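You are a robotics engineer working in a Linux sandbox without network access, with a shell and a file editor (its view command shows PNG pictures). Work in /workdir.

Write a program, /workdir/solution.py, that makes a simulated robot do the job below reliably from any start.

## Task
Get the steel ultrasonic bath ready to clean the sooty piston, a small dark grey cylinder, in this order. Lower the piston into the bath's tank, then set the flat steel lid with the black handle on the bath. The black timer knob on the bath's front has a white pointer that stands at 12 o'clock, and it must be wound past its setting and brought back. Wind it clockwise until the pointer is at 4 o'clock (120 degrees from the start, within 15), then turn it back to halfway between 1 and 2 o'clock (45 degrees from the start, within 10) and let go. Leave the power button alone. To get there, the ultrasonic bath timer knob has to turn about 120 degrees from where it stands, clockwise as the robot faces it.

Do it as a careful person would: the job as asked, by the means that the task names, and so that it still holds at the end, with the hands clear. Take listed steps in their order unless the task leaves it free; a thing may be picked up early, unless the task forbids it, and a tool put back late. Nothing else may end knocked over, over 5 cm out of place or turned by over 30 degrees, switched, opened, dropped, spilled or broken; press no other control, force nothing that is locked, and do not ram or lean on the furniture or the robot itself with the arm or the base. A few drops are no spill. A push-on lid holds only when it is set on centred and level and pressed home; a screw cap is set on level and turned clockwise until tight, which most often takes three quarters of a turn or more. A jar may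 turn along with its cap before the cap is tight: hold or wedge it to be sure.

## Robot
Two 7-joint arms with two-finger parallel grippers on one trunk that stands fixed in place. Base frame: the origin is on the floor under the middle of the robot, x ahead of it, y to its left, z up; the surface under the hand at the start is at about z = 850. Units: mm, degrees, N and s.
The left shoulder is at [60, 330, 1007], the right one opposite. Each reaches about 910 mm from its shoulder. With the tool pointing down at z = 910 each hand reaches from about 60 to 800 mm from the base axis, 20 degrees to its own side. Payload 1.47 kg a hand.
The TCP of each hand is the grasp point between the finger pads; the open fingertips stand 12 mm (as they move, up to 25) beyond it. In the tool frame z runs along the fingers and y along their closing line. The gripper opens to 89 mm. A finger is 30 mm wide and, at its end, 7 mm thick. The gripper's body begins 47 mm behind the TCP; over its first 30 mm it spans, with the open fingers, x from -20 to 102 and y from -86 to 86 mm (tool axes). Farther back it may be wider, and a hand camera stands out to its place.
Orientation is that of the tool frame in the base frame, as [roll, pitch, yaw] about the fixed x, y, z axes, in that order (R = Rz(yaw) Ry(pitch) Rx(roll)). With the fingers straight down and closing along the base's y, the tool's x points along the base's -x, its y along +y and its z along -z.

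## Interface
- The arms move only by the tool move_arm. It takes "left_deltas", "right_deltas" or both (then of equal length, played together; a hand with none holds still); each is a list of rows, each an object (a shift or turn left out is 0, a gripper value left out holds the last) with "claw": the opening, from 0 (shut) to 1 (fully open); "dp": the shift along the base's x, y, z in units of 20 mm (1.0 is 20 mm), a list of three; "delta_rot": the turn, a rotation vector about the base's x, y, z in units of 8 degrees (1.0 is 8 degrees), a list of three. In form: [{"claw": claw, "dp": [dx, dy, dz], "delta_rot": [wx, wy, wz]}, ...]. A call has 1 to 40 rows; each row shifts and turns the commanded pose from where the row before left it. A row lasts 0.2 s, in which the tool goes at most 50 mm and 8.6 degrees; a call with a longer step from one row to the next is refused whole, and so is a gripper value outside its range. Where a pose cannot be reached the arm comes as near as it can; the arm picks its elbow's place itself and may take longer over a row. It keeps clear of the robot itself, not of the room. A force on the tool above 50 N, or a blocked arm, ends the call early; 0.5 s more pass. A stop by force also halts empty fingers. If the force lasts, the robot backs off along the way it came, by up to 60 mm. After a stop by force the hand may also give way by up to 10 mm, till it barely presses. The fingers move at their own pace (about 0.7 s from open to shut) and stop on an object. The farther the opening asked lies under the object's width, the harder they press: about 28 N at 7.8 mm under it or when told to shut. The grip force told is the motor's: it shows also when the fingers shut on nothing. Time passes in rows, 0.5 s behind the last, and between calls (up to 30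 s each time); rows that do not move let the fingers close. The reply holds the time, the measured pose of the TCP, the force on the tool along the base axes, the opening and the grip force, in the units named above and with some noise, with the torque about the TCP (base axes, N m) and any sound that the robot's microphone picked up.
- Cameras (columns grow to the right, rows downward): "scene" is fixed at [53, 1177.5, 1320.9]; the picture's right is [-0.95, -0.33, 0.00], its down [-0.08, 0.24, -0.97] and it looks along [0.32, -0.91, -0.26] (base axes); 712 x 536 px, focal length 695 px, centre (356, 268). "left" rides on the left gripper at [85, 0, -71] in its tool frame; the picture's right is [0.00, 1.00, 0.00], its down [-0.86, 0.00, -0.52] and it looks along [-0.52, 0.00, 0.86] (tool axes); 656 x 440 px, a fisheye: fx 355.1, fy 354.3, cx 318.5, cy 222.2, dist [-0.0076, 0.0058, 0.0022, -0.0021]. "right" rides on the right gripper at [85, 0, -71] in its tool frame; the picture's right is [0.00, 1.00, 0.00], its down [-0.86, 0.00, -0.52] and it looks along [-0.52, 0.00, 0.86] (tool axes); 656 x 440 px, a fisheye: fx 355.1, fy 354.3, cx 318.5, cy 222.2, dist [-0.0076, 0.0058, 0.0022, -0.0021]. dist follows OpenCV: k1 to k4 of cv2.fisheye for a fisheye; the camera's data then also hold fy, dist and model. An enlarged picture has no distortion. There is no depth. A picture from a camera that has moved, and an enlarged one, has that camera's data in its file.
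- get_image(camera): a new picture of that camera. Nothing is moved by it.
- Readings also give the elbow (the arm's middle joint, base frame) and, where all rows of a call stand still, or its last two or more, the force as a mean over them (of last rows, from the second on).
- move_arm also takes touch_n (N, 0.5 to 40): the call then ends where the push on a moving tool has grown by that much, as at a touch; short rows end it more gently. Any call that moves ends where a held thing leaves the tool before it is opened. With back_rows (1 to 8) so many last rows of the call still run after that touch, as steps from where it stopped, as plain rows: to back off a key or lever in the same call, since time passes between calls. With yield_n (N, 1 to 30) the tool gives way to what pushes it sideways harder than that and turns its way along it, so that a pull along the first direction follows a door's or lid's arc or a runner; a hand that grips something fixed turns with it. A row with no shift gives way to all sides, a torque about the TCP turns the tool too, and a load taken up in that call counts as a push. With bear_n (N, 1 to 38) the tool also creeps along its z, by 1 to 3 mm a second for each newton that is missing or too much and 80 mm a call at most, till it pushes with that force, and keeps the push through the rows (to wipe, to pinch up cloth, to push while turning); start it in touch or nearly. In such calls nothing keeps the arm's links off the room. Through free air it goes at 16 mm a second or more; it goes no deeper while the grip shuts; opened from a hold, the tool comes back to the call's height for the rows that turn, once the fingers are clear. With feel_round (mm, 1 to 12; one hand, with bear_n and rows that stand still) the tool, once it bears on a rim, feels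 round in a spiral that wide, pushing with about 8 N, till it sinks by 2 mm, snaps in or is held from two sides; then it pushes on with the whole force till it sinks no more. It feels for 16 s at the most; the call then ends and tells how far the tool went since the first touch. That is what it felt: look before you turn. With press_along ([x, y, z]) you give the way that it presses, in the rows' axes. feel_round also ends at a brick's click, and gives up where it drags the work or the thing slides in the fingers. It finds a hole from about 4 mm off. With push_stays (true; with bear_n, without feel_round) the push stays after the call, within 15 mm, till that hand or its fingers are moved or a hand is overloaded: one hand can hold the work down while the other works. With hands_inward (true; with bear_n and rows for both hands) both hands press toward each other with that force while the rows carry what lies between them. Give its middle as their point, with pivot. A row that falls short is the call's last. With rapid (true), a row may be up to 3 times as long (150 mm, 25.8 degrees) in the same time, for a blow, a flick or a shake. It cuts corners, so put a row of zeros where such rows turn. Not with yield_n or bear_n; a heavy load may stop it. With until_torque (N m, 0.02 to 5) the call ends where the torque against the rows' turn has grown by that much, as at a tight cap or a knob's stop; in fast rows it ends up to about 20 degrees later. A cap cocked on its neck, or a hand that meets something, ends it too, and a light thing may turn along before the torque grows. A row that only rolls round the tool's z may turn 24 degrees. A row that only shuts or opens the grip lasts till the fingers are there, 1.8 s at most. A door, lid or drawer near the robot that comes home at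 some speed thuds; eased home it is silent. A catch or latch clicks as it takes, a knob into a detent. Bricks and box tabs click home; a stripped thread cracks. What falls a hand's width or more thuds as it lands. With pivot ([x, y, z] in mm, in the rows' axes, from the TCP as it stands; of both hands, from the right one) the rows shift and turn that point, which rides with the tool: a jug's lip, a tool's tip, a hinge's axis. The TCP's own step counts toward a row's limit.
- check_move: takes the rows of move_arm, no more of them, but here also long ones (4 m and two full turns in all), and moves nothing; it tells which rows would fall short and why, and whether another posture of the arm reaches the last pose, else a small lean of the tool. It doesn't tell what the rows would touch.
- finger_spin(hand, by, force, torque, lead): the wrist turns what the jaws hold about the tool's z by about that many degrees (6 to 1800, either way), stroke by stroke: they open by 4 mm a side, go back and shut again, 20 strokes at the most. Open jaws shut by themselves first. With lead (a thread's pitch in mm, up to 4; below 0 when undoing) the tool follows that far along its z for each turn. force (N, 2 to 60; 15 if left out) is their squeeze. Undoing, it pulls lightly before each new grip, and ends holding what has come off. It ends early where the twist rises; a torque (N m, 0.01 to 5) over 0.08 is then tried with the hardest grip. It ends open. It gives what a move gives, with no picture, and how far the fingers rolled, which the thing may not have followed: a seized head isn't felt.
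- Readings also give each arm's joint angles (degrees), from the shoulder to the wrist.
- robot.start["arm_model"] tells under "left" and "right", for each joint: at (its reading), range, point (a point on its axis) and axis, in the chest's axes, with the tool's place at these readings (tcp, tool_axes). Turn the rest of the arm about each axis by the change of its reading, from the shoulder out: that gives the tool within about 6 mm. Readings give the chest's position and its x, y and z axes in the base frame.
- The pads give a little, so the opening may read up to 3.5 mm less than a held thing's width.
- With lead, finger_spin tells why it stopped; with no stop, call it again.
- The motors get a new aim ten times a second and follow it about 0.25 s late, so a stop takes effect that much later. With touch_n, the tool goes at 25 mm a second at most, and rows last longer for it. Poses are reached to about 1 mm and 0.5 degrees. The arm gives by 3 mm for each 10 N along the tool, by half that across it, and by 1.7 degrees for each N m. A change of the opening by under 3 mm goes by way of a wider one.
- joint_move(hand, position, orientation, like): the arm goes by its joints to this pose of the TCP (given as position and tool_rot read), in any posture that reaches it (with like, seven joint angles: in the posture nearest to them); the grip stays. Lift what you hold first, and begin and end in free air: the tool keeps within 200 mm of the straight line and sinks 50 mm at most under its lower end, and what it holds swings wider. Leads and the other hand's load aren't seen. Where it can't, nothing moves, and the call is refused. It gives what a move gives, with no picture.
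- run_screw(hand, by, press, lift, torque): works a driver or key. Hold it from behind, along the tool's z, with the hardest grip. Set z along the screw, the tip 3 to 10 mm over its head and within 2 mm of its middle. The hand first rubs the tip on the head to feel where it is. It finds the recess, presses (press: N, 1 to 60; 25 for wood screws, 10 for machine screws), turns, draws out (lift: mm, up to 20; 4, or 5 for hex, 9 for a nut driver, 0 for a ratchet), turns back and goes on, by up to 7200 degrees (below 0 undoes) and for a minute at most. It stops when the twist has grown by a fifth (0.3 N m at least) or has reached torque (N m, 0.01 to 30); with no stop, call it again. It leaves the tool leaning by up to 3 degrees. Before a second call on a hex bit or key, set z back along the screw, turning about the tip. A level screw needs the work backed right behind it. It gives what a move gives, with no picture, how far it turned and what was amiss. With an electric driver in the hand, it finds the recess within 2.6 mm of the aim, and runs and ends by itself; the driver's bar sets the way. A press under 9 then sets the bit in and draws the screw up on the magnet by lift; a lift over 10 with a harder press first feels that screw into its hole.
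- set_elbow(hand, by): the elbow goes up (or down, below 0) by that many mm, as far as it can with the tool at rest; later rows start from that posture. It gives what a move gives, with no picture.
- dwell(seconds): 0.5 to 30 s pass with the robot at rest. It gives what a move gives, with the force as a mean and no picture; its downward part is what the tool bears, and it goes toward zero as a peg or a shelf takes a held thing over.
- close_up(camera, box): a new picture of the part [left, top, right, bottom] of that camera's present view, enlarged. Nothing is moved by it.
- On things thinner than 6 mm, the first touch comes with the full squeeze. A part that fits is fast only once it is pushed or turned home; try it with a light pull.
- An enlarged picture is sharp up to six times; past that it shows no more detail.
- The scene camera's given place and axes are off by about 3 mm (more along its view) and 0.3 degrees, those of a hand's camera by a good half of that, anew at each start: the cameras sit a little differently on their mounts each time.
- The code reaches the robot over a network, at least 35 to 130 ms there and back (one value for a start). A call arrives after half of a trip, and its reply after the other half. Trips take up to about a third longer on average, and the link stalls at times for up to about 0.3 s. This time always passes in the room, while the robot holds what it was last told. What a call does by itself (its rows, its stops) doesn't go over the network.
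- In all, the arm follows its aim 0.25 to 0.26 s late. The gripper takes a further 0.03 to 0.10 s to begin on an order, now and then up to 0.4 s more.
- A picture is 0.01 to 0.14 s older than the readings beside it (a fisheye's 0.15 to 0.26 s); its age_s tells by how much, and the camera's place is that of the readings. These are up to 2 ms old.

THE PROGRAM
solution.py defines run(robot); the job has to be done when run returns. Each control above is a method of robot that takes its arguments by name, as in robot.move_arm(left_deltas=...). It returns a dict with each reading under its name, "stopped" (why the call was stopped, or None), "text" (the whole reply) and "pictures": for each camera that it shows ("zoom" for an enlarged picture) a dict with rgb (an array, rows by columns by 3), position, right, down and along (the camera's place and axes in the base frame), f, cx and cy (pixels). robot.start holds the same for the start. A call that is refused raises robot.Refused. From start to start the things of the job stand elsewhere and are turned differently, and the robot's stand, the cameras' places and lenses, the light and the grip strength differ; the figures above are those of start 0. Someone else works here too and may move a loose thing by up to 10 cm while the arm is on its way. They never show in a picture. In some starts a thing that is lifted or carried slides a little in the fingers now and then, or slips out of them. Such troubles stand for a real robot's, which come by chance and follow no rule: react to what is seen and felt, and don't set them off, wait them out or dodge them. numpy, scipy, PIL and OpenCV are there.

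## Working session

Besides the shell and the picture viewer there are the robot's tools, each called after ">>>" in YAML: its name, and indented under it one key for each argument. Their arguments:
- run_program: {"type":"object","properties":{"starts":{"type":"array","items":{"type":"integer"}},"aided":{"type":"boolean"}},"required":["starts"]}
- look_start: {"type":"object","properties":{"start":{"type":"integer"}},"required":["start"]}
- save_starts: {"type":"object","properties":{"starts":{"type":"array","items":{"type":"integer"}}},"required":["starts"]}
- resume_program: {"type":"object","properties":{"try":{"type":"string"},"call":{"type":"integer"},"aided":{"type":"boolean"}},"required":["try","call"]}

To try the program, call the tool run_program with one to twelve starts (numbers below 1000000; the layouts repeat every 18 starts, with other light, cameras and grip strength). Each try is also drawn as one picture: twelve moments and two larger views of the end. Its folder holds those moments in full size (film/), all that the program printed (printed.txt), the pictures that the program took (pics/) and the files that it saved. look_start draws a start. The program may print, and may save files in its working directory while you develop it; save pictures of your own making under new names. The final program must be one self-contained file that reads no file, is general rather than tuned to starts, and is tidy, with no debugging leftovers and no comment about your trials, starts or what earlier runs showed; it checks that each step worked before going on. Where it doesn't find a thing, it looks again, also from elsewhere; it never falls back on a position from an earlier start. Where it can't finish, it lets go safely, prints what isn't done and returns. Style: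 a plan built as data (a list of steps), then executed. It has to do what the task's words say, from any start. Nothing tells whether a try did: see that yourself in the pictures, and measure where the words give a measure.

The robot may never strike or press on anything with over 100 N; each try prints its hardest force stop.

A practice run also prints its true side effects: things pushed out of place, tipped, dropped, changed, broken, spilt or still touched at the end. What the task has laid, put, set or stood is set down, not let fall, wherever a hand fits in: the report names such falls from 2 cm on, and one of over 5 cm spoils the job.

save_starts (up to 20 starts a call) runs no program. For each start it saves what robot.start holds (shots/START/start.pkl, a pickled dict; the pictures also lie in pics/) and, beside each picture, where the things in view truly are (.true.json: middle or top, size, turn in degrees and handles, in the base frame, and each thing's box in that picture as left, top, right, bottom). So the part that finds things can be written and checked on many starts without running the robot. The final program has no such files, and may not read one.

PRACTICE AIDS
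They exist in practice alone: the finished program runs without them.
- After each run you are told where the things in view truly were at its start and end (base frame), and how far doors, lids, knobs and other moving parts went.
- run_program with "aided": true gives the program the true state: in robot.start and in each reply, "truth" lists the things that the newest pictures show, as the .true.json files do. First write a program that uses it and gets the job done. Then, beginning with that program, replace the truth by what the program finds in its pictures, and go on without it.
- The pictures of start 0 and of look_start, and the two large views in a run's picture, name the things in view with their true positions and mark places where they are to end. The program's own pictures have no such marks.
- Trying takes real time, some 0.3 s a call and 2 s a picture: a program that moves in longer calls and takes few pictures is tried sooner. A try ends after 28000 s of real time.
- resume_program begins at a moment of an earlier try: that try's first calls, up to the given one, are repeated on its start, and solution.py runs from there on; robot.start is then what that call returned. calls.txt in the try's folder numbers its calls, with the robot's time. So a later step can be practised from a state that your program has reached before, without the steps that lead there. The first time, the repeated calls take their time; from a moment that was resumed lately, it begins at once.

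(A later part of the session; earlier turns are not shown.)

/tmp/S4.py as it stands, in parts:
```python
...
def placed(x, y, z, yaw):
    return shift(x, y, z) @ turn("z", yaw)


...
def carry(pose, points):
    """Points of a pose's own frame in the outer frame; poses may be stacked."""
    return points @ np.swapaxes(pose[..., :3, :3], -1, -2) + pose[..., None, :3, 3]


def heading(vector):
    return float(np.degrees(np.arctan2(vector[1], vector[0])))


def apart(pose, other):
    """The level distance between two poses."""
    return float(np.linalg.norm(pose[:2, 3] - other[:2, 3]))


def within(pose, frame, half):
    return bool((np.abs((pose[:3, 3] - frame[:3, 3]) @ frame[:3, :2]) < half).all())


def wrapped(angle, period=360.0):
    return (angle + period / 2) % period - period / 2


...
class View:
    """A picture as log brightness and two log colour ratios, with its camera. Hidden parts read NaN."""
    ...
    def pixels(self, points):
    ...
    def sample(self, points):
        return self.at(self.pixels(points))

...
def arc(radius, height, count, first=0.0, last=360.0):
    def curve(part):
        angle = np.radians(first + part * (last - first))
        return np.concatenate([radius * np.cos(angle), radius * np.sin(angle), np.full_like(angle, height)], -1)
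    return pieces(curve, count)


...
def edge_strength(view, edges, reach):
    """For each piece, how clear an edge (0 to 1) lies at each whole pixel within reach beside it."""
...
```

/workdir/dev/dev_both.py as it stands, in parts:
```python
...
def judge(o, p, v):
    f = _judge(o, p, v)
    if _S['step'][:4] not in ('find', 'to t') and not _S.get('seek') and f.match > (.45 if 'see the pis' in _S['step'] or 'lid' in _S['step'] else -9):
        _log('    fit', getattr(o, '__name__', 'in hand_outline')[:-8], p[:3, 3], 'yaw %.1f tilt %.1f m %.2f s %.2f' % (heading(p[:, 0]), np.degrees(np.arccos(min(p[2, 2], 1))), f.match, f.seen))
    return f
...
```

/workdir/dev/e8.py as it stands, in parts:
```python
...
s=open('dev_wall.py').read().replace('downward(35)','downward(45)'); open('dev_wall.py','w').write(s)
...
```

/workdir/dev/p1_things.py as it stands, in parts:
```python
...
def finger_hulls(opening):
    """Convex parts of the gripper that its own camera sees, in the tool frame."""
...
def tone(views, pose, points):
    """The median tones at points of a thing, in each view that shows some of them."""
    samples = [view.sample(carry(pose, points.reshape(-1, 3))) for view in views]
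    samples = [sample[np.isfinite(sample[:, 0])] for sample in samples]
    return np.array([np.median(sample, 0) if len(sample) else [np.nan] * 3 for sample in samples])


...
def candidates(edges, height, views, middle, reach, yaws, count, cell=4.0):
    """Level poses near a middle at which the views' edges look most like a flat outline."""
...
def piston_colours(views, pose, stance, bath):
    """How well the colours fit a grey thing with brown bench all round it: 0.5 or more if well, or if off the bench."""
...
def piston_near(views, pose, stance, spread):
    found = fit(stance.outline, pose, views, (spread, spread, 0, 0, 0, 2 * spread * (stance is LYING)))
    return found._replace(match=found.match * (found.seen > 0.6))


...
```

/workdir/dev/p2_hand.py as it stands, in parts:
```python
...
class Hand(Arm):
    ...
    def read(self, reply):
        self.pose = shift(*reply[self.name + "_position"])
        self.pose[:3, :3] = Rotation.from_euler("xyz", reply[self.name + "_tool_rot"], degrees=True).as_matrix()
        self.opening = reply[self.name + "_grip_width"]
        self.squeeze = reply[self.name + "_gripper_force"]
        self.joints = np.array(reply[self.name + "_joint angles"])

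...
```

>>> run_program:
  starts: [200000,200001,200003,200004,200006,200009,200011,200014]
  aided: true

```text
start 200000: the program ran to its end; ended at 278 s after 138 calls; force stops 0; side effects: piston on the floor; picture: runs/043_start200000/film.png
truly, at the start (base frame, mm): sooty piston middle [260.0, -27.0, 873.0], turned 154.0 degrees; bath lid middle [315.0, 439.0, 866.0], turned 51.0 degrees; ultrasonic bath middle [650.0, 160.0, 940.0], turned -90.0 degrees; ultrasonic bath timer knob middle [553.0, 126.0, 882.0], turned to 0.0 degrees (shut 0.0, open 270.0); degreaser bottle trigger middle [640.0, 9.0, 1030.0], turned to -0.0 degrees (shut 0.0, open 20.0); brass jet block middle [350.0, -180.0, 858.0], turned -90.0 degrees; new spark plug middle [510.0, -30.0, 894.0], turned -90.0 degrees; spark plug stand middle [510.0, -30.0, 861.0], turned -90.0 degrees; new air filter middle [500.0, -200.0, 877.0], turned -86.0 degrees; degreaser bottle middle [650.0, -20.0, 962.0], turned -70.0 degrees
truly, at the end (base frame, mm): sooty piston middle [-784.0, -1029.0, 20.0], turned -119.0 degrees; bath lid middle [315.0, 439.0, 866.0], turned 51.0 degrees; ultrasonic bath middle [650.0, 160.0, 940.0], turned -90.0 degrees; ultrasonic bath timer knob middle [553.0, 126.0, 882.0], turned to 0.0 degrees (shut 0.0, open 270.0); vice jaw middle [240.0, 730.0, 920.0], slid to 0.0 (shut 0.0, open 80.0); vice screw bar middle [165.0, 730.0, 896.0], turned to 0.0 degrees (shut 0.0, open 200.0); brass jet block middle [351.0, -181.0, 858.0], turned -91.0 degrees; new air filter middle [500.0, -200.0, 877.0], turned -86.0 degrees; new spark plug middle [510.0, -30.0, 894.0], turned -90.0 degrees; degreaser bottle trigger middle [640.0, 9.0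, 1030.0], turned to -0.0 degrees (shut 0.0, open 20.0); spark plug stand middle [510.0, -30.0, 861.0], turned -90.0 degrees; oil can middle [560.0, 680.0, 943.0], turned -80.0 degrees
truly, parts that move: ultrasonic bath timer knob turns from 0 (shut) to 270 (open) degrees: 0 at the start, 0 to 0 on the way, 0 at the end; degreaser bottle trigger turns from 0 (shut) to 20 (open) degrees: -0 at the start, -0 to -0 on the way, -0 at the end; ultrasonic bath power button slides from 0 (shut) to 2 (open) mm: -0 at the start, -0 to -0 on the way, -0 at the end; vice jaw slides from 0 (shut) to 80 (open) mm: 0 at the start, 0 to 0 on the way, 0 at the end; vice screw bar turns from 0 (shut) to 200 (open) degrees: 0 at the start, 0 to 0 on the way, 0 at the end; bottom right small-parts cabinet drawer slides from 0 (shut) to 125 (open) mm: 0 at the start, 0 to 0 on the way, 0 at the end; bottom third small-parts cabinet drawer slides from 0 (shut) to 125 (open) mm: 0 at the start, 0 to 0 on the way, 0 at the end; kitchen scale tare button slides from 0 (shut) to 2 (open) mm: -0 at the start, -0 to -0 on the way, -0 at the end
0 [298.0, -121.0, 873.0] 0; 1 [272.0, -128.0, 870.0] 90; 2 [315.0, -140.0, 870.0] 90; T it slipped out of the left hand; T neither hand has a way to it;

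start 200001: the program ran to its end; ended at 139 s after 65 calls; force stops 0; side effects: piston on the floor; piston was dropped, not set down; picture: runs/043_start200001/film.png
truly, at the start (base frame, mm): sooty piston middle [529.0, -73.0, 873.0], turned 54.0 degrees; bath lid middle [560.0, 333.0, 866.0], turned 19.0 degrees; ultrasonic bath middle [750.0, 60.0, 940.0], turned -90.0 degrees; ultrasonic bath timer knob middle [653.0, 26.0, 882.0], turned to 0.0 degrees (shut 0.0, open 270.0); brass jet block middle [450.0, -280.0, 858.0], turned -90.0 degrees; new spark plug middle [610.0, -130.0, 894.0], turned -90.0 degrees
truly, at the end (base frame, mm): bath lid middle [560.0, 333.0, 866.0], turned 19.0 degrees; ultrasonic bath middle [750.0, 60.0, 940.0], turned -90.0 degrees; ultrasonic bath timer knob middle [653.0, 26.0, 882.0], turned to 0.0 degrees (shut 0.0, open 270.0); vice screw bar middle [265.0, 630.0, 896.0], turned to 0.0 degrees (shut 0.0, open 200.0); vice jaw middle [340.0, 630.0, 920.0], slid to 0.0 (shut 0.0, open 80.0); open grease tin middle [610.0, -440.0, 868.0], turned -90.0 degrees; new air filter middle [600.0, -300.0, 877.0], turned -86.0 degrees; sponge middle [450.0, -600.0, 866.0]; brass jet block middle [450.0, -280.0, 858.0], turned -90.0 degrees; measuring jug middle [750.0, -320.0, 922.0], turned -70.0 degrees; parts bin middle [720.0, -570.0, 912.0], turned -90.0 degrees; new spark plug middle [610.0, -130.0, 894.0], turned -90.0 degrees; degreaser bottle trigger middle [739.0, -91.0, 1030.0], turned to -0.0 degrees (shut 0.0, open 20.0); spark plug stand middle [610.0, -130.0, 861.0], turned -90.0 degrees; degreaser bottle middle [750.0, -120.0, 962.0], turned -70.0 degrees; spare sprocket middle [450.0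, -750.0, 852.0], turned -90.0 degrees
truly, parts that move: ultrasonic bath timer knob turns from 0 (shut) to 270 (open) degrees: 0 at the start, 0 to 0 on the way, 0 at the end; degreaser bottle trigger turns from 0 (shut) to 20 (open) degrees: -0 at the start, -0 to -0 on the way, -0 at the end; ultrasonic bath power button slides from 0 (shut) to 2 (open) mm: -0 at the start, -0 to -0 on the way, -0 at the end; kitchen scale tare button slides from 0 (shut) to 2 (open) mm: -0 at the start, -0 to -0 on the way, -0 at the end; vice jaw slides from 0 (shut) to 80 (open) mm: 0 at the start, 0 to 0 on the way, 0 at the end; vice screw bar turns from 0 (shut) to 200 (open) degrees: 0 at the start, 0 to 0 on the way, 0 at the end
T the fingers closed to 0 mm, not to 40; 1 [172.0, -200.0, 20.0] 90;

start 200003: the program ran to its end; ended at 269 s after 159 calls; force stops 0; side effects: none; picture: runs/043_start200003/film.png
truly, at the start (base frame, mm): sooty piston middle [463.0, -141.0, 873.0], turned -74.0 degrees; bath lid middle [429.0, 639.0, 866.0], turned -94.0 degrees; ultrasonic bath middle [700.0, 310.0, 940.0], turned -90.0 degrees; ultrasonic bath timer knob middle [603.0, 276.0, 882.0], turned to 0.0 degrees (shut 0.0, open 270.0); brass jet block middle [400.0, -30.0, 858.0], turned -90.0 degrees; new air filter middle [550.0, -50.0, 877.0], turned -86.0 degrees; new spark plug middle [560.0, 120.0, 894.0], turned -90.0 degrees; degreaser bottle trigger middle [690.0, 159.0, 1030.0], turned to -0.0 degrees (shut 0.0, open 20.0)
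truly, at the end (base frame, mm): sooty piston middle [609.0, 48.0, 870.0], turned 62.0 degrees; bath top [700.0, 310.0, 910.0], turned -90.0 degrees; bath lid middle [429.0, 639.0, 866.0], turned -94.0 degrees; ultrasonic bath middle [700.0, 310.0, 940.0], turned -90.0 degrees; ultrasonic bath timer knob middle [603.0, 276.0, 882.0], turned to 0.0 degrees (shut 0.0, open 270.0); degreaser bottle trigger middle [690.0, 159.0, 1030.0], turned to -0.0 degrees (shut 0.0, open 20.0); new spark plug middle [560.0, 120.0, 894.0], turned -90.0 degrees; degreaser bottle middle [700.0, 130.0, 962.0], turned -70.0 degrees; spark plug stand middle [560.0, 120.0, 861.0], turned -90.0 degrees; spare sprocket middle [400.0, -500.0, 852.0], turned -90.0 degrees; new air filter middle [549.0, -51.0, 877.0], turned -82.0 degrees; brass jet block middle [400.0, -31.0, 858.0], turned -89.0 degrees; measuring jug middle [701.0, -70.0, 922.0], turned -70.0 degrees; rusty footrest bar middle [382.0, -873.0, 859.0], turned -90.0 degrees; sponge middle [400.0, -350.0, 866.0]
truly, parts that move: ultrasonic bath timer knob turns from 0 (shut) to 270 (open) degrees: 0 at the start, 0 to 0 on the way, 0 at the end; degreaser bottle trigger turns from 0 (shut) to 20 (open) degrees: -0 at the start, -0 to -0 on the way, -0 at the end; kitchen scale tare button slides from 0 (shut) to 2 (open) mm: -0 at the start, -0 to -0 on the way, -0 at the end; ultrasonic bath power button slides from 0 (shut) to 2 (open) mm: -0 at the start, -0 to -0 on the way, -0 at the end; vice jaw slides from 0 (shut) to 80 (open) mm: 0 at the start, 0 to 0 on the way, 0 at the end; vice screw bar turns from 0 (shut) to 200 (open) degrees: 0 at the start, 0 to 0 on the way, 0 at the end; bottom second small-parts cabinet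 drawer slides from 0 (shut) to 125 (open) mm: 0 at the start, 0 to 0 on the way, 0 at the end; bottom left small-parts cabinet drawer slides from 0 (shut) to 125 (open) mm: 0 at the start, 0 to 0 on the way, 0 at the end
0 [423.0, 26.0, 873.0] 180; T it slipped out of the left hand; 2 [590.0, 21.0, 870.0] 90; T the fingers closed to 0 mm, not to 40; T the fingers closed to 0 mm, not to 40; T the fingers closed to 0 mm, not to 40; T the fingers closed to 0 mm, not to 40;

start 200004: the program ran to its end; ended at 225 s after 107 calls; force stops 0; side effects: piston on the floor; piston was dropped, not set down; picture: runs/043_start200004/film.png
truly, at the start (base frame, mm): sooty piston middle [315.0, -278.0, 873.0], turned 21.0 degrees; bath lid middle [389.0, 208.0, 866.0], turned 98.0 degrees; ultrasonic bath middle [649.0, -140.0, 940.0], turned -90.0 degrees; ultrasonic bath timer knob middle [553.0, -174.0, 882.0], turned to 0.0 degrees (shut 0.0, open 270.0); degreaser bottle trigger middle [639.0, -291.0, 1030.0], turned to -0.0 degrees (shut 0.0, open 20.0); new spark plug middle [510.0, -330.0, 894.0], turned -90.0 degrees; spindle nut middle [648.0, 16.0, 859.0], turned 170.0 degrees; wheel spindle middle [644.0, 110.0, 859.0], turned -88.0 degrees; spark plug stand middle [510.0, -330.0, 861.0], turned -90.0 degrees; bottom left small-parts cabinet drawer middle [895.0, 45.0, 1299.0], slid to 0.0 (shut 0.0, open 125.0); M8 nut middle [896.0, -52.0, 1285.0], turned -80.0 degrees; bottom second small-parts cabinet drawer middle [895.0, -52.0, 1299.0], slid to 0.0 (shut 0.0, open 125.0); brass jet block middle [350.0, -480.0, 858.0], turned -90.0 degrees
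truly, at the end (base frame, mm): sooty piston middle [-724.0, -2038.0, 20.0], turned 168.0 degrees; bath lid middle [389.0, 208.0, 866.0], turned 98.0 degrees; ultrasonic bath middle [649.0, -140.0, 940.0], turned -90.0 degrees; ultrasonic bath timer knob middle [553.0, -174.0, 882.0], turned to 0.0 degrees (shut 0.0, open 270.0); oil can middle [560.0, 380.0, 943.0], turned -80.0 degrees; brass jet block middle [350.0, -480.0, 858.0], turned -90.0 degrees; sponge middle [350.0, -800.0, 866.0]; bench grinder wheels middle [800.0, 320.0, 975.0], turned to 0.0 degrees (shut 0.0, open 180.0); vice jaw middle [240.0, 430.0, 920.0], slid to 0.0 (shut 0.0, open 80.0); bench grinder switch middle [725.0, 320.0, 878.0], turned to -7.0 degrees (shut -7.0, open 7.0); open grease tin middle [510.0, -640.0, 868.0], turned -90.0 degrees; new air filter middle [500.0, -500.0, 877.0], turned -86.0 degrees
truly, parts that move: ultrasonic bath timer knob turns from 0 (shut) to 270 (open) degrees: 0 at the start, 0 to 0 on the way, 0 at the end; degreaser bottle trigger turns from 0 (shut) to 20 (open) degrees: -0 at the start, -0 to -0 on the way, -0 at the end; bottom left small-parts cabinet drawer slides from 0 (shut) to 125 (open) mm: 0 at the start, 0 to 0 on the way, 0 at the end; bottom second small-parts cabinet drawer slides from 0 (shut) to 125 (open) mm: 0 at the start, 0 to 0 on the way, 0 at the end; vice jaw slides from 0 (shut) to 80 (open) mm: 0 at the start, 0 to 0 on the way, 0 at the end; vice screw bar turns from 0 (shut) to 200 (open) degrees: 0 at the start, 0 to 0 on the way, 0 at the end; ultrasonic bath power button slides from 0 (shut) to 2 (open) mm: -0 at the start, -0 to -0 on the way, -0 at the end; bench grinder wheels turns from 0 (shut) to 180 (open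) degrees: 0 at the start, 0 to 0 on the way, 0 at the end
0 [315.0, 40.0, 873.0] 0; 1 [422.0, -131.0, 870.0] 90; 2 [-724.0, -2038.0, 20.0] 90;

start 200006: the program ran to its end; ended at 212 s after 111 calls; force stops 0; side effects: piston is still touched; piston was dropped, not set down; sooty piston was let fall 13 cm into its place; picture: runs/043_start200006/film.png
truly, at the start (base frame, mm): sooty piston middle [248.0, -206.0, 873.0], turned -92.0 degrees; bath lid middle [308.0, 113.0, 866.0], turned 98.0 degrees; ultrasonic bath middle [649.0, -140.0, 940.0], turned -90.0 degrees; ultrasonic bath timer knob middle [553.0, -174.0, 882.0], turned to 0.0 degrees (shut 0.0, open 270.0); degreaser bottle trigger middle [639.0, -291.0, 1030.0], turned to -0.0 degrees (shut 0.0, open 20.0); spindle nut middle [648.0, 16.0, 859.0], turned 170.0 degrees; wheel spindle middle [644.0, 110.0, 859.0], turned -88.0 degrees; ultrasonic bath power button middle [559.0, -235.0, 876.0], slid to -0.0 (shut 0.0, open 2.0)
truly, at the end (base frame, mm): sooty piston middle [43.0, -233.0, 760.0], turned -102.0 degrees; bath lid middle [308.0, 113.0, 866.0], turned 98.0 degrees; ultrasonic bath middle [649.0, -140.0, 940.0], turned -90.0 degrees; ultrasonic bath timer knob middle [553.0, -174.0, 882.0], turned to 0.0 degrees (shut 0.0, open 270.0); vice jaw middle [240.0, 430.0, 920.0], slid to 0.0 (shut 0.0, open 80.0); oil can middle [560.0, 380.0, 943.0], turned -80.0 degrees; brass jet block middle [350.0, -480.0, 858.0], turned -90.0 degrees; sponge middle [350.0, -800.0, 866.0]; vice screw bar middle [165.0, 430.0, 896.0], turned to 0.0 degrees (shut 0.0, open 200.0); open grease tin middle [510.0, -640.0, 868.0], turned -90.0 degrees; new air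 filter middle [500.0, -500.0, 877.0], turned -86.0 degrees; wheel spindle middle [644.0, 110.0, 859.0], turned -88.0 degrees
truly, parts that move: ultrasonic bath timer knob turns from 0 (shut) to 270 (open) degrees: 0 at the start, 0 to 0 on the way, 0 at the end; degreaser bottle trigger turns from 0 (shut) to 20 (open) degrees: -0 at the start, -0 to -0 on the way, -0 at the end; ultrasonic bath power button slides from 0 (shut) to 2 (open) mm: -0 at the start, -0 to -0 on the way, -0 at the end; vice jaw slides from 0 (shut) to 80 (open) mm: 0 at the start, 0 to 0 on the way, 0 at the end; vice screw bar turns from 0 (shut) to 200 (open) degrees: 0 at the start, 0 to 0 on the way, 0 at the end; kitchen scale tare button slides from 0 (shut) to 2 (open) mm: -0 at the start, -0 to -0 on the way, -0 at the end; bottom right small-parts cabinet drawer slides from 0 (shut) to 125 (open) mm: 0 at the start, 0 to 0 on the way, 0 at the end
0 [351.0, -91.0, 870.0] 90; T the right arm was stopped: stopped (righ; 2 [43.0, -233.0, 760.0] 90; T neither hand has a way to it;

start 200009: the program ran to its end; ended at 378 s after 201 calls; force stops 0; side effects: none; picture: runs/043_start200009/film.png
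truly, at the start (base frame, mm): sooty piston middle [260.0, -69.0, 873.0], turned -81.0 degrees; bath lid middle [375.0, 405.0, 866.0], turned 108.0 degrees; ultrasonic bath middle [650.0, 160.0, 940.0], turned -90.0 degrees; ultrasonic bath timer knob middle [553.0, 126.0, 882.0], turned to 0.0 degrees (shut 0.0, open 270.0); degreaser bottle trigger middle [640.0, 9.0, 1030.0], turned to -0.0 degrees (shut 0.0, open 20.0); brass jet block middle [350.0, -180.0, 858.0], turned -90.0 degrees; new spark plug middle [510.0, -30.0, 894.0], turned -90.0 degrees; new air filter middle [500.0, -200.0, 877.0], turned -86.0 degrees; spark plug stand middle [510.0, -30.0, 861.0], turned -90.0 degrees
truly, at the end (base frame, mm): sooty piston middle [417.0, -197.0, 873.0], turned -38.0 degrees; bath lid middle [375.0, 405.0, 866.0], turned 108.0 degrees; ultrasonic bath middle [650.0, 160.0, 940.0], turned -90.0 degrees; ultrasonic bath timer knob middle [553.0, 126.0, 882.0], turned to 0.0 degrees (shut 0.0, open 270.0); vice jaw middle [240.0, 730.0, 920.0], slid to 0.0 (shut 0.0, open 80.0); vice screw bar middle [165.0, 730.0, 896.0], turned to 0.0 degrees (shut 0.0, open 200.0); new air filter middle [502.0, -200.0, 877.0], turned -87.0 degrees; brass jet block middle [350.0, -180.0, 858.0], turned -90.0 degrees; degreaser bottle trigger middle [640.0, 9.0, 1030.0], turned to -0.0 degrees (shut 0.0, open 20.0); new spark plug middle [510.0, -30.0, 894.0], turned -90.0 degrees; open grease tin middle [510.0, -340.0, 868.0], turned -90.0 degrees; measuring jug middle [650.0, -220.0, 922.0], turned -70.0 degrees; spark plug stand middle [510.0, -30.0, 861.0], turned -90.0 degrees; degreaser bottle middle [650.0, -20.0, 962.0], turned -70.0 degrees
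truly, parts that move: ultrasonic bath timer knob turns from 0 (shut) to 270 (open) degrees: 0 at the start, 0 to 0 on the way, 0 at the end; degreaser bottle trigger turns from 0 (shut) to 20 (open) degrees: -0 at the start, -0 to -0 on the way, -0 at the end; ultrasonic bath power button slides from 0 (shut) to 2 (open) mm: -0 at the start, -0 to -0 on the way, -0 at the end; kitchen scale tare button slides from 0 (shut) to 2 (open) mm: -0 at the start, -0 to -0 on the way, -0 at the end; vice jaw slides from 0 (shut) to 80 (open) mm: 0 at the start, 0 to 0 on the way, 0 at the end; bottom left small-parts cabinet drawer slides from 0 (shut) to 125 (open) mm: 0 at the start, 0 to 0 on the way, 0 at the end; third left small-parts cabinet drawer slides from 0 (shut) to 125 (open) mm: 0 at the start, 0 to 0 on the way, 0 at the end; bench grinder wheels turns from 0 (shut) to 180 (open) degrees: 0 at the start, 0 to 0 on the way, 0 at the end
T it slipped out of the left hand; 1 [478.0, 224.0, 870.0] 90; T it slipped out of the left hand; 3 [102.0, 19.0, 760.0] 90; 4 [428.0, -253.0, 873.0] 180; T the fingers closed to 0 mm, not to 40; T the fingers closed to 0 mm, not to 40;

start 200011: the program ran to its end; ended at 485 s after 236 calls; force stops 0; side effects: piston is still touched; picture: runs/043_start200011/film.png
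truly, at the start (base frame, mm): sooty piston middle [247.0, -105.0, 873.0], turned -79.0 degrees; bath lid middle [410.0, 317.0, 866.0], turned -90.0 degrees; ultrasonic bath middle [650.0, 160.0, 940.0], turned -90.0 degrees; ultrasonic bath timer knob middle [553.0, 126.0, 882.0], turned to 0.0 degrees (shut 0.0, open 270.0); degreaser bottle trigger middle [640.0, 9.0, 1030.0], turned to -0.0 degrees (shut 0.0, open 20.0); new spark plug middle [510.0, -30.0, 894.0], turned -90.0 degrees; brass jet block middle [350.0, -180.0, 858.0], turned -90.0 degrees; new air filter middle [500.0, -200.0, 877.0], turned -86.0 degrees; spark plug stand middle [510.0, -30.0, 861.0], turned -90.0 degrees; degreaser bottle middle [650.0, -20.0, 962.0], turned -70.0 degrees; measuring jug middle [650.0, -220.0, 922.0], turned -70.0 degrees; open grease tin middle [510.0, -340.0, 868.0], turned -90.0 degrees
truly, at the end (base frame, mm): sooty piston middle [-97.0, -213.0, 760.0], turned -177.0 degrees; bath top [650.0, 160.0, 910.0], turned -90.0 degrees; bath lid middle [410.0, 317.0, 866.0], turned -90.0 degrees; ultrasonic bath middle [650.0, 160.0, 940.0], turned -90.0 degrees; ultrasonic bath timer knob middle [553.0, 126.0, 882.0], turned to 0.0 degrees (shut 0.0, open 270.0); spare sprocket middle [350.0, -650.0, 852.0], turned -90.0 degrees; sponge middle [350.0, -500.0, 866.0]; wheel spindle middle [644.0, 410.0, 859.0], turned -88.0 degrees; oil can middle [560.0, 680.0, 943.0], turned -80.0 degrees; bottom left small-parts cabinet drawer middle [895.0, 345.0, 1299.0], slid to 0.0 (shut 0.0, open 125.0); spindle nut middle [648.0, 316.0, 859.0], turned 170.0 degrees; bench grinder wheels middle [800.0, 620.0, 975.0], turned to 0.0 degrees (shut 0.0, open 180.0);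 bottom second small-parts cabinet drawer middle [895.0, 248.0, 1299.0], slid to 0.0 (shut 0.0, open 125.0); bench grinder switch middle [725.0, 620.0, 878.0], turned to -7.0 degrees (shut -7.0, open 7.0); bench grinder plug middle [968.0, 460.0, 1140.0], turned -90.0 degrees
truly, parts that move: ultrasonic bath timer knob turns from 0 (shut) to 270 (open) degrees: 0 at the start, 0 to 0 on the way, 0 at the end; degreaser bottle trigger turns from 0 (shut) to 20 (open) degrees: -0 at the start, -0 to -0 on the way, -0 at the end; ultrasonic bath power button slides from 0 (shut) to 2 (open) mm: -0 at the start, -0 to -0 on the way, -0 at the end; vice jaw slides from 0 (shut) to 80 (open) mm: 0 at the start, 0 to 0 on the way, 0 at the end; kitchen scale tare button slides from 0 (shut) to 2 (open) mm: -0 at the start, -0 to -0 on the way, -0 at the end; vice screw bar turns from 0 (shut) to 200 (open) degrees: 0 at the start, 0 to 0 on the way, 0 at the end; bottom right small-parts cabinet drawer slides from 0 (shut) to 125 (open) mm: 0 at the start, 0 to 0 on the way, 0 at the end; bottom third small-parts cabinet drawer slides from 0 (shut) to 125 (open) mm: 0 at the start, 0 to 0 on the way, 0 at the end
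T the left hand fell short by 55 mm and 4 ; 1 [491.0, -115.0, 873.0] 180; 2 [445.0, 131.0, 870.0] 90; 3 [80.0, -93.0, 760.0] 90; 4 [389.0, 160.0, 870.0] 90; 5 [65.0, -91.0, 760.0] 90; 6 [-97.0, -213.0, 760.0] 90;

start 200014: the program ran to its end; ended at 462 s after 239 calls; force stops 0; side effects: none; picture: runs/043_start200014/film.png
truly, at the start (base frame, mm): sooty piston middle [416.0, -58.0, 873.0], turned -92.0 degrees; bath lid middle [433.0, 278.0, 866.0], turned -88.0 degrees; ultrasonic bath middle [700.0, 210.0, 940.0], turned -90.0 degrees; ultrasonic bath timer knob middle [603.0, 176.0, 882.0], turned to 0.0 degrees (shut 0.0, open 270.0); brass jet block middle [400.0, -130.0, 858.0], turned -90.0 degrees
truly, at the end (base frame, mm): sooty piston middle [470.0, 79.0, 873.0], turned 156.0 degrees; bath lid middle [433.0, 278.0, 866.0], turned -88.0 degrees; ultrasonic bath middle [700.0, 210.0, 940.0], turned -90.0 degrees; ultrasonic bath timer knob middle [603.0, 176.0, 882.0], turned to 0.0 degrees (shut 0.0, open 270.0); spare sprocket middle [400.0, -600.0, 852.0], turned -90.0 degrees; vice jaw middle [290.0, 780.0, 920.0], slid to 0.0 (shut 0.0, open 80.0); vice screw bar middle [215.0, 780.0, 896.0], turned to 0.0 degrees (shut 0.0, open 200.0); sponge middle [400.0, -450.0, 866.0]; old spark plug middle [423.0, -964.0, 969.0], turned -84.0 degrees
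truly, parts that move: ultrasonic bath timer knob turns from 0 (shut) to 270 (open) degrees: 0 at the start, 0 to 0 on the way, 0 at the end; degreaser bottle trigger turns from 0 (shut) to 20 (open) degrees: -0 at the start, -0 to -0 on the way, -0 at the end; ultrasonic bath power button slides from 0 (shut) to 2 (open) mm: -0 at the start, -0 to -0 on the way, -0 at the end; kitchen scale tare button slides from 0 (shut) to 2 (open) mm: -0 at the start, -0 to -0 on the way, -0 at the end; vice screw bar turns from 0 (shut) to 200 (open) degrees: 0 at the start, 0 to 0 on the way, 0 at the end; vice jaw slides from 0 (shut) to 80 (open) mm: 0 at the start, 0 to 0 on the way, 0 at the end
T it slipped out of the left hand; 1 [409.0, -171.0, 870.0] 90; 2 [382.0, 346.0, 876.0] 90; 3 [64.0, 17.0, 760.0] 90; 4 [61.0, -7.0, 760.0] 90; 5 [335.0, 9.0, 873.0] 180; 6 [470.0, 79.0, 873.0] 180;
```

```bash
cd /workdir && cat > dev/ds.py <<'EOF'
import pickle, numpy as np, sys, glob, os, importlib
src=''.join(open(f'/workdir/dev/{p}.py').read() for p in 'p0_head p1_core p1_things p2_hand p3_plan p4_job'.split())
_n='S%d'%os.getpid(); open(f'/tmp/{_n}.py','w').write(src); sys.path.insert(0,'/tmp'); S=importlib.import_module(_n); os.remove(f'/tmp/{_n}.py')
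import cv2; cv2.setNumThreads(1)
np.set_printoptions(precision=2,suppress=True,linewidth=200)
def load(f):
    d=pickle.load(open(f,'rb'))
    hidden=[S.carry(d['pose'],p) for p in (*S.finger_hulls(d['opening']),*d['held'])]
    d['view']=S.View(d['pic'],d['pose'][:3,:3]@d['err'],hidden)
    t=d['truth'].get('sooty piston'); d['piston']=None
    if t:
        st=S.LYING if 45<t['tilt']<135 else S.STANDING if t['tilt']<45 else S.UPENDED
        c=np.array(t['centre'],float); floor=S.BENCH if c[2]>800 else S.MOUNT
        if abs(c[2]-floor-st.height/2)<7.5: d['piston']=S.placed(*c[:2],floor+st.height/2,t['yaw']); d['stance']=st
    if d['bath'] is None:
        b=d['truth'].get('ultrasonic bath'); d['bath']=b and S.placed(*b['centre'][:2],1030,0)
    return d
def name(st): return st.outline.__name__[:4]
if __name__=='__main__':
    seen=set(); out=[]
    for f in sorted(glob.glob('/workdir/runs/*/v*.pkl')):
        try: d=load(f)
        except Exception as e: continue
        if not d['truth'] or len(d['held']) or d['bath'] is None or d['opening']<55: continue
        if not any(k in d['step'] for k in ('piston','outlook','hover','take')) or 'tank' in d['step']: continue
        t=d['truth'].get('sooty piston')
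        if t and d['piston'] is None and t['centre'][2]>700: continue
        key=(f.split('/')[3],tuple((d['pose'][:3,3]//25).astype(int)),None if d['piston'] is None else tuple((d['piston'][:2,3]//8).astype(int)))
        if key in seen: continue
        seen.add(key); v=d['view']; vis=0; dist=0
        if d['piston'] is not None:
            vis=S.judge(d['stance'].outline,d['piston'],[v]).seen; dist=np.linalg.norm(v.position-d['piston'][:3,3])
        out.append(dict(f=f,vis=vis,dist=dist,st=None if d['piston'] is None else name(d['stance']),z=None if d['piston'] is None else d['piston'][2,3],hz=d['pose'][2,3]))
    pickle.dump(out,open('/workdir/dev/ds.pkl','wb'))
    import collections
    print(len(out),collections.Counter((o['st'],o['z'] and o['z']<800,o['vis']>.8,int(o['dist']//200)) for o in out))
EOF
python dev/ds.py; cat > dev/t_crops.py <<'EOF'
from ds import *
from PIL import Image
L=pickle.load(open('/workdir/dev/ds.pkl','rb')); rng=np.random.default_rng(1); tiles=[]
for st,lo,hi,n in (('lyin',150,330,24),('lyin',330,800,36),('stan',150,330,6),('stan',330,800,6),('upen',150,800,12)):
    c=[o for o in L if o['st']==st and o['vis']>.8 and lo<o['dist']<hi]; rng.shuffle(c)
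    for o in c[:n]:
        d=load(o['f']); v=d['view']; p=v.pixels(d['piston'][:3,3]); r=int(355*48/o['dist'])
        im=cv2.getRectSubPix(d['pic']['rgb'],(2*r,2*r),tuple(map(float,p))); im=cv2.resize(im,(110,110),interpolation=cv2.INTER_CUBIC)
        tiles.append((255*(im/255.)**.75).astype(np.uint8))
while len(tiles)%12: tiles.append(np.zeros_like(tiles[0]))
Image.fromarray(np.vstack([np.hstack(tiles[i:i+12]) for i in range(0,len(tiles),12)])).save('/tmp/p.png')
EOF
cd dev && python t_crops.py
```

```text
607 Counter({('stan', np.False_, np.True_, 0): 81, ('stan', np.False_, np.True_, 1): 60, ('lyin', np.False_, np.True_, 2): 60, ('lyin', np.False_, np.True_, 0): 35, ('lyin', np.True_, np.True_, 2): 35, ('lyin', np.False_, np.True_, 1): 33, ('lyin', np.True_, np.False_, 3): 29, ('lyin', np.True_, np.False_, 4): 29, ('lyin', np.True_, np.True_, 3): 27, ('upen', np.False_, np.True_, 2): 22, ('lyin', np.True_, np.True_, 1): 22, ('stan', np.False_, np.True_, 2): 20, (None, None, False, 0): 18, ('lyin', np.False_, np.False_, 2): 15, ('lyin', np.False_, np.False_, 3): 14, ('stan', np.True_, np.True_, 2): 11, ('lyin', np.True_, np.True_, 0): 10, ('upen', np.False_, np.True_, 0): 8, ('upen', np.False_, np.True_, 1): 8, ('lyin', np.False_, np.True_, 3): 7, ('stan', np.True_, np.True_, 1): 7, ('stan', np.True_, np.True_, 0): 7, ('upen', np.False_, np.False_, 2): 6, ('upen', np.False_, np.False_, 3): 6, ('lyin', np.False_, np.False_, 4): 5, ('stan', np.False_, np.False_, 3): 4, ('lyin', np.True_, np.False_, 2): 4, ('lyin', np.True_, np.False_, 1): 4, ('lyin', np.False_, np.False_, 1): 3, ('stan', np.True_, np.True_, 3): 3, ('upen', np.False_, np.False_, 4): 2, ('upen', np.False_, np.True_, 3): 1, ('upen', np.False_, np.True_, 4): 1, ('upen', np.False_, np.False_, 5): 1, ('stan',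 np.False_, np.False_, 2): 1, ('stan', np.False_, np.True_, 4): 1, ('stan', np.False_, np.False_, 4): 1, ('lyin', np.False_, np.False_, 5): 1, ('stan', np.False_, np.True_, 3): 1, ('stan', np.False_, np.False_, 0): 1, ('lyin', np.True_, np.True_, 4): 1, ('upen', np.False_, np.False_, 0): 1, ('lyin', np.True_, np.False_, 5): 1})
```

View /tmp/p.png

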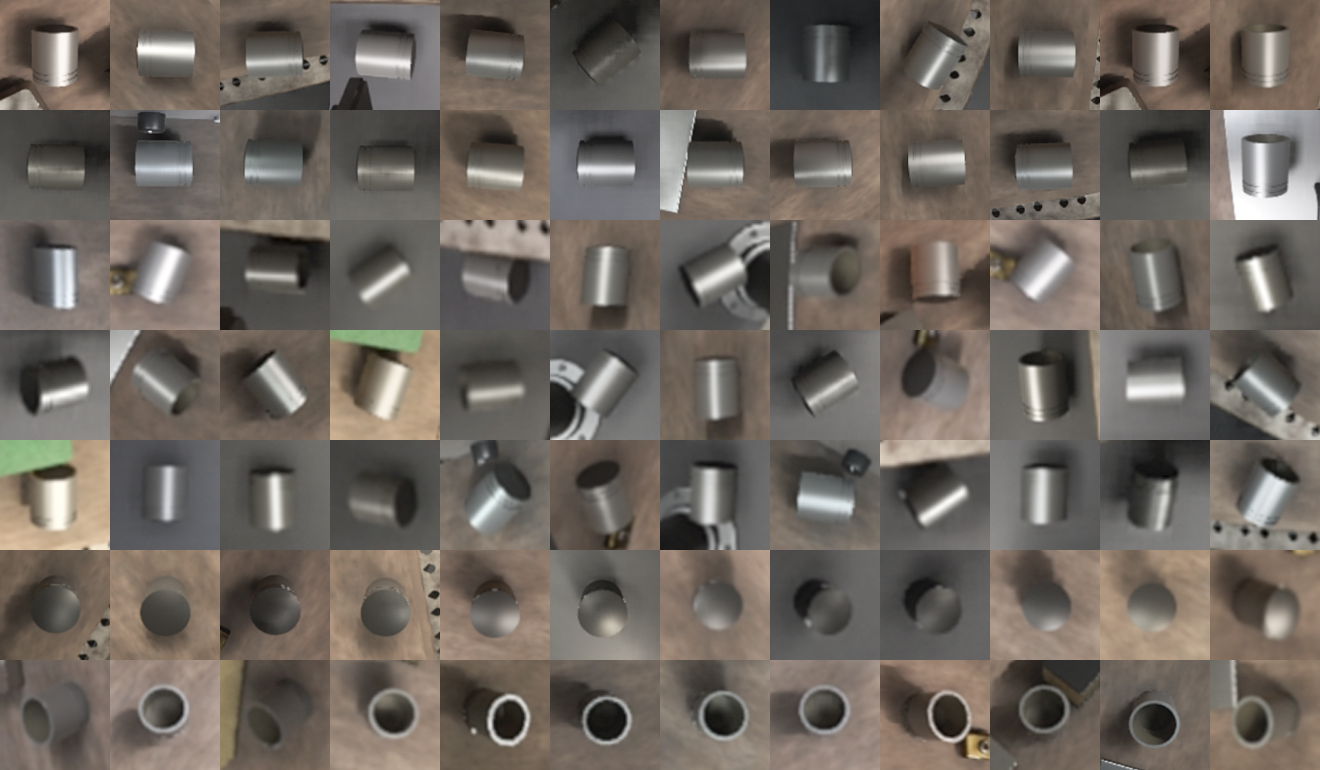

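```bash
cd /workdir/dev && cat > t_cands.py <<'EOF'
from ds import *
from multiprocessing import Pool
import time
def one(o):
    d=load(o['f']); v=d['view']; out=[]
    floors=[(S.BENCH,S.WORKSPACE)]+[(S.MOUNT,S.MOUNT_AREA)]*bool(v.position[0]<S.MOUNT_FRONT)
    for floor,area in floors:
        for st in (S.STANDING,S.UPENDED,S.LYING):
            for rank,pose in enumerate(S.candidates(st.plan_view,floor+st.height/2,[v],*area,st.yaws,30,3.0)):
                if S.within(pose,d['bath'],S.BATH_HALF+14) or (pose-d['bath'])[:3,3]@d['bath'][:3,0]>0: continue
                f=S.piston_near([v],pose,st,8)
                out.append(dict(st=name(st),rank=rank,raw=pose,pose=f.pose,match=f.match,seen=f.seen))
    tf=None
    if d['piston'] is not None and o['vis']>.6:
        f=S.piston_near([v],d['piston'],d['stance'],5); tf=dict(st=name(d['stance']),pose=f.pose,match=f.match,seen=f.seen)
    return dict(o,cands=out,truefit=tf,piston=d['piston'])
if __name__=='__main__':
    L=[o for o in pickle.load(open('ds.pkl','rb')) if o['hz']>845]
    L=[o for o in L if o['hz']>940 or (o['z'] or 900)<800]
    rng=np.random.default_rng(0)
    L=[o for o in L if o['st']!='stan' or o['z']<800 or o['dist']>330 or rng.random()<.5]
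    print(len(L)); t=time.time()
    with Pool(2) as p: R=p.map(one,L,4)
    pickle.dump(R,open('cands.pkl','wb')); print(time.time()-t)
EOF
export OMP_NUM_THREADS=1 OPENBLAS_NUM_THREADS=1; timeout 3000 python t_cands.py
```

```text
444
Still running in the background as job /tmp/bash_jobs.1000/9412f37ca5a0 (pid 10270).
```

```bash
cat /tmp/bash_jobs.1000/9412f37ca5a0/stdout; ps aux | grep t_cands | head -4
```

```text
444
agent    10273  0.0  0.0   7696  3264 ?        S    02:14   0:00 timeout 3000 python t_cands.py
```

```bash
cd /workdir/dev && cat > t_feat.py <<'EOF'
from ds import *
from multiprocessing import Pool
ST={'stan':S.STANDING,'upen':S.UPENDED,'lyin':S.LYING}
from scipy.spatial.transform import Rotation
def bench_tone(v,bath):
    xs,ys=np.meshgrid(np.arange(-380,-100,12.),np.arange(-500,400,12.))
    t=v.sample(S.carry(bath,np.stack([xs,ys,np.full_like(xs,-180)],-1))).reshape(-1,3); t=t[np.isfinite(t[:,0])]
    return np.median(t,0) if len(t)>30 else np.full(3,np.nan)
def feats(v,pose,st,bath):
    eye=v.eye(pose); F={}
    body=S.tone([v],pose,S.arc(10,12,6))[0]; F['L'],F['t1'],F['t2']=body
    F['col']=S.piston_colours([v],pose,st,bath)
    edges=st.outline(eye); s=S.edge_strength(v,S.carry(pose,edges),7); on=s[:,6:9].max(1)
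    F['q25']=np.nanpercentile(on,25) if np.isfinite(on).any() else 0; F['on']=np.nanmean(on) if np.isfinite(on).any() else 0
    if st is S.LYING:
        mid=np.degrees(np.arctan2(eye[0],eye[2])); half=np.degrees(np.arccos(20/np.hypot(eye[0],eye[2])))
        th=np.radians(mid+np.linspace(-.62,.62,11)*half)[:,None]; ys=np.linspace(-17,17,9)[None]
        g=lambda ys:v.sample(S.carry(pose,np.stack(np.broadcast_arrays(19.5*np.sin(th),ys,19.5*np.cos(th)),-1)))
        T=g(ys); L=T[...,0]; band=L.mean(1)
        F['across']=band.std(); F['along']=(L-band[:,None]-L.mean(0)+L.mean()).std(); F['along0']=(L-band[:,None]).std()
        F['ridge']=band[1:-1].max()-max(band[0],band[-1]); F['ridge2']=band[1:-1].max()-(band[0]+band[-1])/2
        F['rough']=np.abs(np.diff(band,2)).mean()
        F['tv']=np.linalg.norm(T[...,1:]-T[...,1:].mean((0,1)),axis=-1).mean()
        F['bL'],F['b1'],F['b2']=T.mean((0,1))
        O=g(np.array([[-30,-27,27,30]]))
        F['ends']=min(np.linalg.norm(O[:,:2].mean(1)-T[:,:2].mean(1),axis=-1).mean(),np.linalg.norm(O[:,2:].mean(1)-T[:,-2:].mean(1),axis=-1).mean())
    else:
        ring=lambda r,h=23.5:v.sample(S.carry(pose,S.arc(r,h,4).reshape(-1,3)))
        R=[ring(r,23.5 if st is S.UPENDED else 22.5) for r in (3,8,13,15,18)]
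        T=np.array(R[:4]); L=T[...,0]
        F['rim']=np.percentile(R[4][:,0]-R[2][:,0],30); F['hollow']=R[4][:,0].mean()-L[:3].mean()
        F['smooth']=np.abs(np.diff(L[1:3],2,axis=1)).mean(); F['sd']=L.std()
        if st is S.UPENDED: T=R[4][None]
        F['tv']=np.linalg.norm(T[...,1:]-T[...,1:].mean((0,1)),axis=-1).mean(); F['bL'],F['b1'],F['b2']=T.mean((0,1))
    return F
def one(r):
    d=load(r['f']); v=d['view']; out=[]; bt=bench_tone(v,d['bath'])
    cs=list(r['cands'])+([dict(r['truefit'],rank=-1)] if r['truefit'] else [])
    for c in cs:
        if c['match']*c['seen']<.3 and c['rank']>=0: continue
        lab=0
        if r['piston'] is not None:
            p=r['piston']; ray=lambda q:(q[:3,3]-v.position)/np.linalg.norm(q[:3,3]-v.position)
            ang=np.linalg.norm(ray(p)-ray(c['pose']))*r['dist']
            if ang<35:
                lab=-1
                if S.apart(p,c['pose'])<9 and c['st']==r['st'] and abs(p[2,3]-c['pose'][2,3])<20 and (c['st']!='lyin' or abs(S.wrapped(S.heading(p[:,0])-S.heading(c['pose'][:,0]),180))<20): lab=1
        F=feats(v,c['pose'],ST[c['st']],d['bath'])
        out.append(dict(F,f=r['f'],st=c['st'],rank=c['rank'],pose=c['pose'],m=c['match'],seen=c['seen'],lab=lab,dist=np.linalg.norm(c['pose'][:3,3]-v.position),benchL=bt[0],bench1=bt[1],bench2=bt[2],hz=r['hz']))
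    return out
if __name__=='__main__':
    import warnings; warnings.simplefilter('ignore')
    R=pickle.load(open('cands.pkl','rb'))
    with Pool(2) as p: X=sum(p.map(one,R,4),[])
    pickle.dump(X,open('feat.pkl','wb'))
    for st in ST:
        print('==',st)
        for nm,sel in (('true',[x for x in X if x['st']==st and x['lab']==1 and x['rank']==-1]),('false m>.55',[x for x in X if x['st']==st and x['lab']==0 and x['m']*x['seen']>.55])):
            print(nm,len(sel))
            for x in sel: x['d1']=x['b1']-x['bench1']; x['d2']=x['b2']-x['bench2']; x['dL']=x['bL']-x['benchL']
            print('  '+' | '.join(f"{k} {np.nanpercentile([x[k] for x in sel],[3,10,50,90,97])}" for k in sel[0] if k not in('f','st','rank','pose','lab','L','t1','t2','hz','seen','benchL','bench2')))
    n=0;miss=0
    for r in R:
        if r['truefit'] and r['vis']>.8:
            n+=1; miss+=not any(x['f']==r['f'] and x['lab']==1 and x['rank']>=0 for x in X)
    print('true among candidates',n-miss,n)
EOF
export OMP_NUM_THREADS=1 OPENBLAS_NUM_THREADS=1; python t_feat.py 2>&1 | tr '|' '\n' | cut -c1-100
```

```text
== stan
true 79
  col [0.39 0.42 0.6  0.64 0.7 ] 
 q25 [0.28 0.35 0.44 0.51 0.55] 
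 on [0.4  0.46 0.52 0.58 0.59] 
 rim [-0.17 -0.15 -0.08 -0.01  0.04] 
 hollow [-0.25 -0.16 -0.02  0.08  0.1 ] 
 smooth [0.02 0.02 0.04 0.06 0.07] 
 sd [0.09 0.17 0.26 0.32 0.36] 
 tv [0.01 0.02 0.02 0.03 0.03] 
 bL [3.75 3.97 4.18 4.55 4.77] 
 b1 [0.06 0.08 0.15 0.24 0.31] 
 b2 [-0.02  0.01  0.03  0.04  0.05] 
 m [0.66 0.76 0.86 0.93 0.94] 
 dist [193.52 206.64 234.24 594.57 608.94] 
 bench1 [0.38 0.42 0.5  0.61 0.67] 
 d1 [-0.4  -0.39 -0.36 -0.33 -0.31] 
 d2 [0.02 0.02 0.03 0.03 0.04] 
 dL [-0.73 -0.64 -0.31 -0.12  0.19]
false m>.55 907
  col [-3.62 -2.29 -0.65  0.09  0.29] 
 q25 [0.1  0.15 0.3  0.48 0.57] 
 on [0.39 0.42 0.49 0.57 0.61] 
 rim [-0.31 -0.18 -0.02  0.02  0.05] 
 hollow [-0.25 -0.17  0.01  0.2   0.27] 
 smooth [0.01 0.01 0.03 0.12 0.17] 
 sd [0.01 0.02 0.1  0.29 0.4 ] 
 tv [0.01 0.02 0.04 0.18 0.3 ] 
 bL [3.43 3.64 4.32 4.91 5.08] 
 b1 [-0.97 -0.48  0.13  1.23  1.64] 
 b2 [-0.3  -0.12  0.01  0.16  0.51] 
 m [0.55 0.56 0.6  0.7  0.74] 
 dist [400.59 449.19 581.87 723.67 806.03] 
 bench1 [0.32 0.34 0.46 0.59 0.71] 
 d1 [-1.45 -0.94 -0.34  0.75  1.16] 
 d2 [-0.29 -0.12  0.02  0.17  0.53] 
 dL [-1.15 -0.93 -0.27  0.29  0.44]
== upen
true 36
  col [-0.83 -0.37  0.51  0.7   0.74] 
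 q25 [0.45 0.48 0.57 0.68 0.7 ] 
 on [0.52 0.55 0.66 0.74 0.76] 
 rim [0.23 0.27 0.72 1.29 1.55] 
 hollow [0.34 0.38 1.06 1.72 1.86] 
 smooth [0.02 0.03 0.06 0.1  0.12] 
 sd [0.13 0.16 0.35 0.47 0.48] 
 tv [0.02 0.02 0.03 0.05 0.06] 
 bL [4.18 4.32 4.7  5.07 5.16] 
 b1 [-0.03 -0.    0.1   0.22  0.29] 
 b2 [-0.01 -0.01  0.02  0.03  0.04] 
 m [0.73 0.8  0.88 0.96 0.98] 
 dist [227.05 229.1  455.25 611.03 684.35] 
 bench1 [0.32 0.34 0.43 0.59 0.6 ] 
 d1 [-0.42 -0.4  -0.34 -0.22 -0.19] 
 d2 [0.   0.02 0.03 0.03 0.04] 
 dL [-0.25 -0.18  0.1   0.43  0.6 ]
false m>.55 614
  col [-4.66 -3.6  -1.43  0.    0.2 ] 
 q25 [0.09 0.13 0.3  0.47 0.53] 
 on [0.38 0.42 0.49 0.57 0.6 ] 
 rim [-0.47 -0.29 -0.02  0.03  0.08] 
 hollow [-0.35 -0.22  0.03  0.24  0.41] 
 smooth [0.01 0.01 0.03 0.14 0.23] 
 sd [0.02 0.03 0.1  0.3  0.44] 
 tv [0.04 0.06 0.13 0.4  0.45] 
 bL [3.62 3.72 4.28 4.8  4.97] 
 b1 [-0.57 -0.38  0.15  0.75  1.2 ] 
 b2 [-0.31 -0.13  0.01  0.06  0.39] 
 m [0.55 0.56 0.59 0.65 0.68] 
 dist [445.94 471.89 620.16 708.42 779.31] 
 bench1 [0.33 0.34 0.46 0.6  0.71] 
 d1 [-1.02 -0.84 -0.33  0.22  0.72] 
 d2 [-0.3  -0.12  0.02  0.05  0.38] 
 dL [-0.89 -0.77 -0.29  0.2   0.32]
== lyin
true 192
  col [0.22 0.4  0.6  0.67 0.69] 
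 q25 [0.24 0.3  0.42 0.54 0.63] 
 on [0.42 0.46 0.52 0.61 0.68] 
 across [0.27 0.33 0.44 0.61 0.74] 
 along [0.01 0.02 0.03 0.07 0.11] 
 along0 [0.02 0.03 0.05 0.1  0.14] 
 ridge [0.07 0.19 0.74 1.01 1.08] 
 ridge2 [0.59 0.76 1.02 1.24 1.29] 
 rough [0.08 0.09 0.16 0.2  0.24] 
 tv [0.02 0.02 0.04 0.11 0.18] 
 bL [4.1  4.25 4.6  4.86 4.96] 
 b1 [-0.07 -0.03  0.11  0.22  0.38] 
 b2 [-0.03 -0.01  0.02  0.04  0.04] 
 ends [0.31 0.38 0.5  0.65 0.74] 
 m [0.47 0.54 0.71 0.86 0.92] 
 dist [221.74 225.66 467.67 660.64 755.18] 
 bench1 [0.31 0.34 0.46 0.58 0.6 ] 
 d1 [-0.42 -0.41 -0.36 -0.28 -0.19] 
 d2 [0.01 0.02 0.03 0.03 0.04] 
 dL [-0.42 -0.26  0.08  0.28  0.36]
false m>.55 2918
  col [-1.8  -1.25 -0.33  0.14  0.3 ] 
 q25 [0.08 0.13 0.32 0.54 0.64] 
 on [0.39 0.42 0.5  0.6  0.65] 
 across [0.01 0.02 0.1  0.24 0.39] 
 along [0.01 0.01 0.05 0.16 0.2 ] 
 along0 [0.01 0.01 0.08 0.2  0.28] 
 ridge [-0.27 -0.13  0.    0.17  0.34] 
 ridge2 [-0.13 -0.03  0.08  0.37  0.64] 
 rough [0.   0.01 0.04 0.14 0.23] 
 tv [0.01 0.02 0.05 0.18 0.4 ] 
 bL [3.44 3.63 4.34 4.87 5.21] 
 b1 [-0.88 -0.36  0.17  0.71  1.29] 
 b2 [-0.29 -0.09  0.01  0.15  0.56] 
 ends [0.02 0.03 0.08 0.27 0.49] 
 m [0.55 0.56 0.63 0.76 0.82] 
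 dist [293.73 430.66 556.68 713.78 799.58] 
 bench1 [0.31 0.34 0.46 0.6  0.71] 
 d1 [-1.35 -0.83 -0.29  0.22  0.78] 
 d2 [-0.28 -0.08  0.02  0.16  0.57] 
 dL [-1.09 -0.93 -0.21  0.24  0.66]
true among candidates 221 300
```

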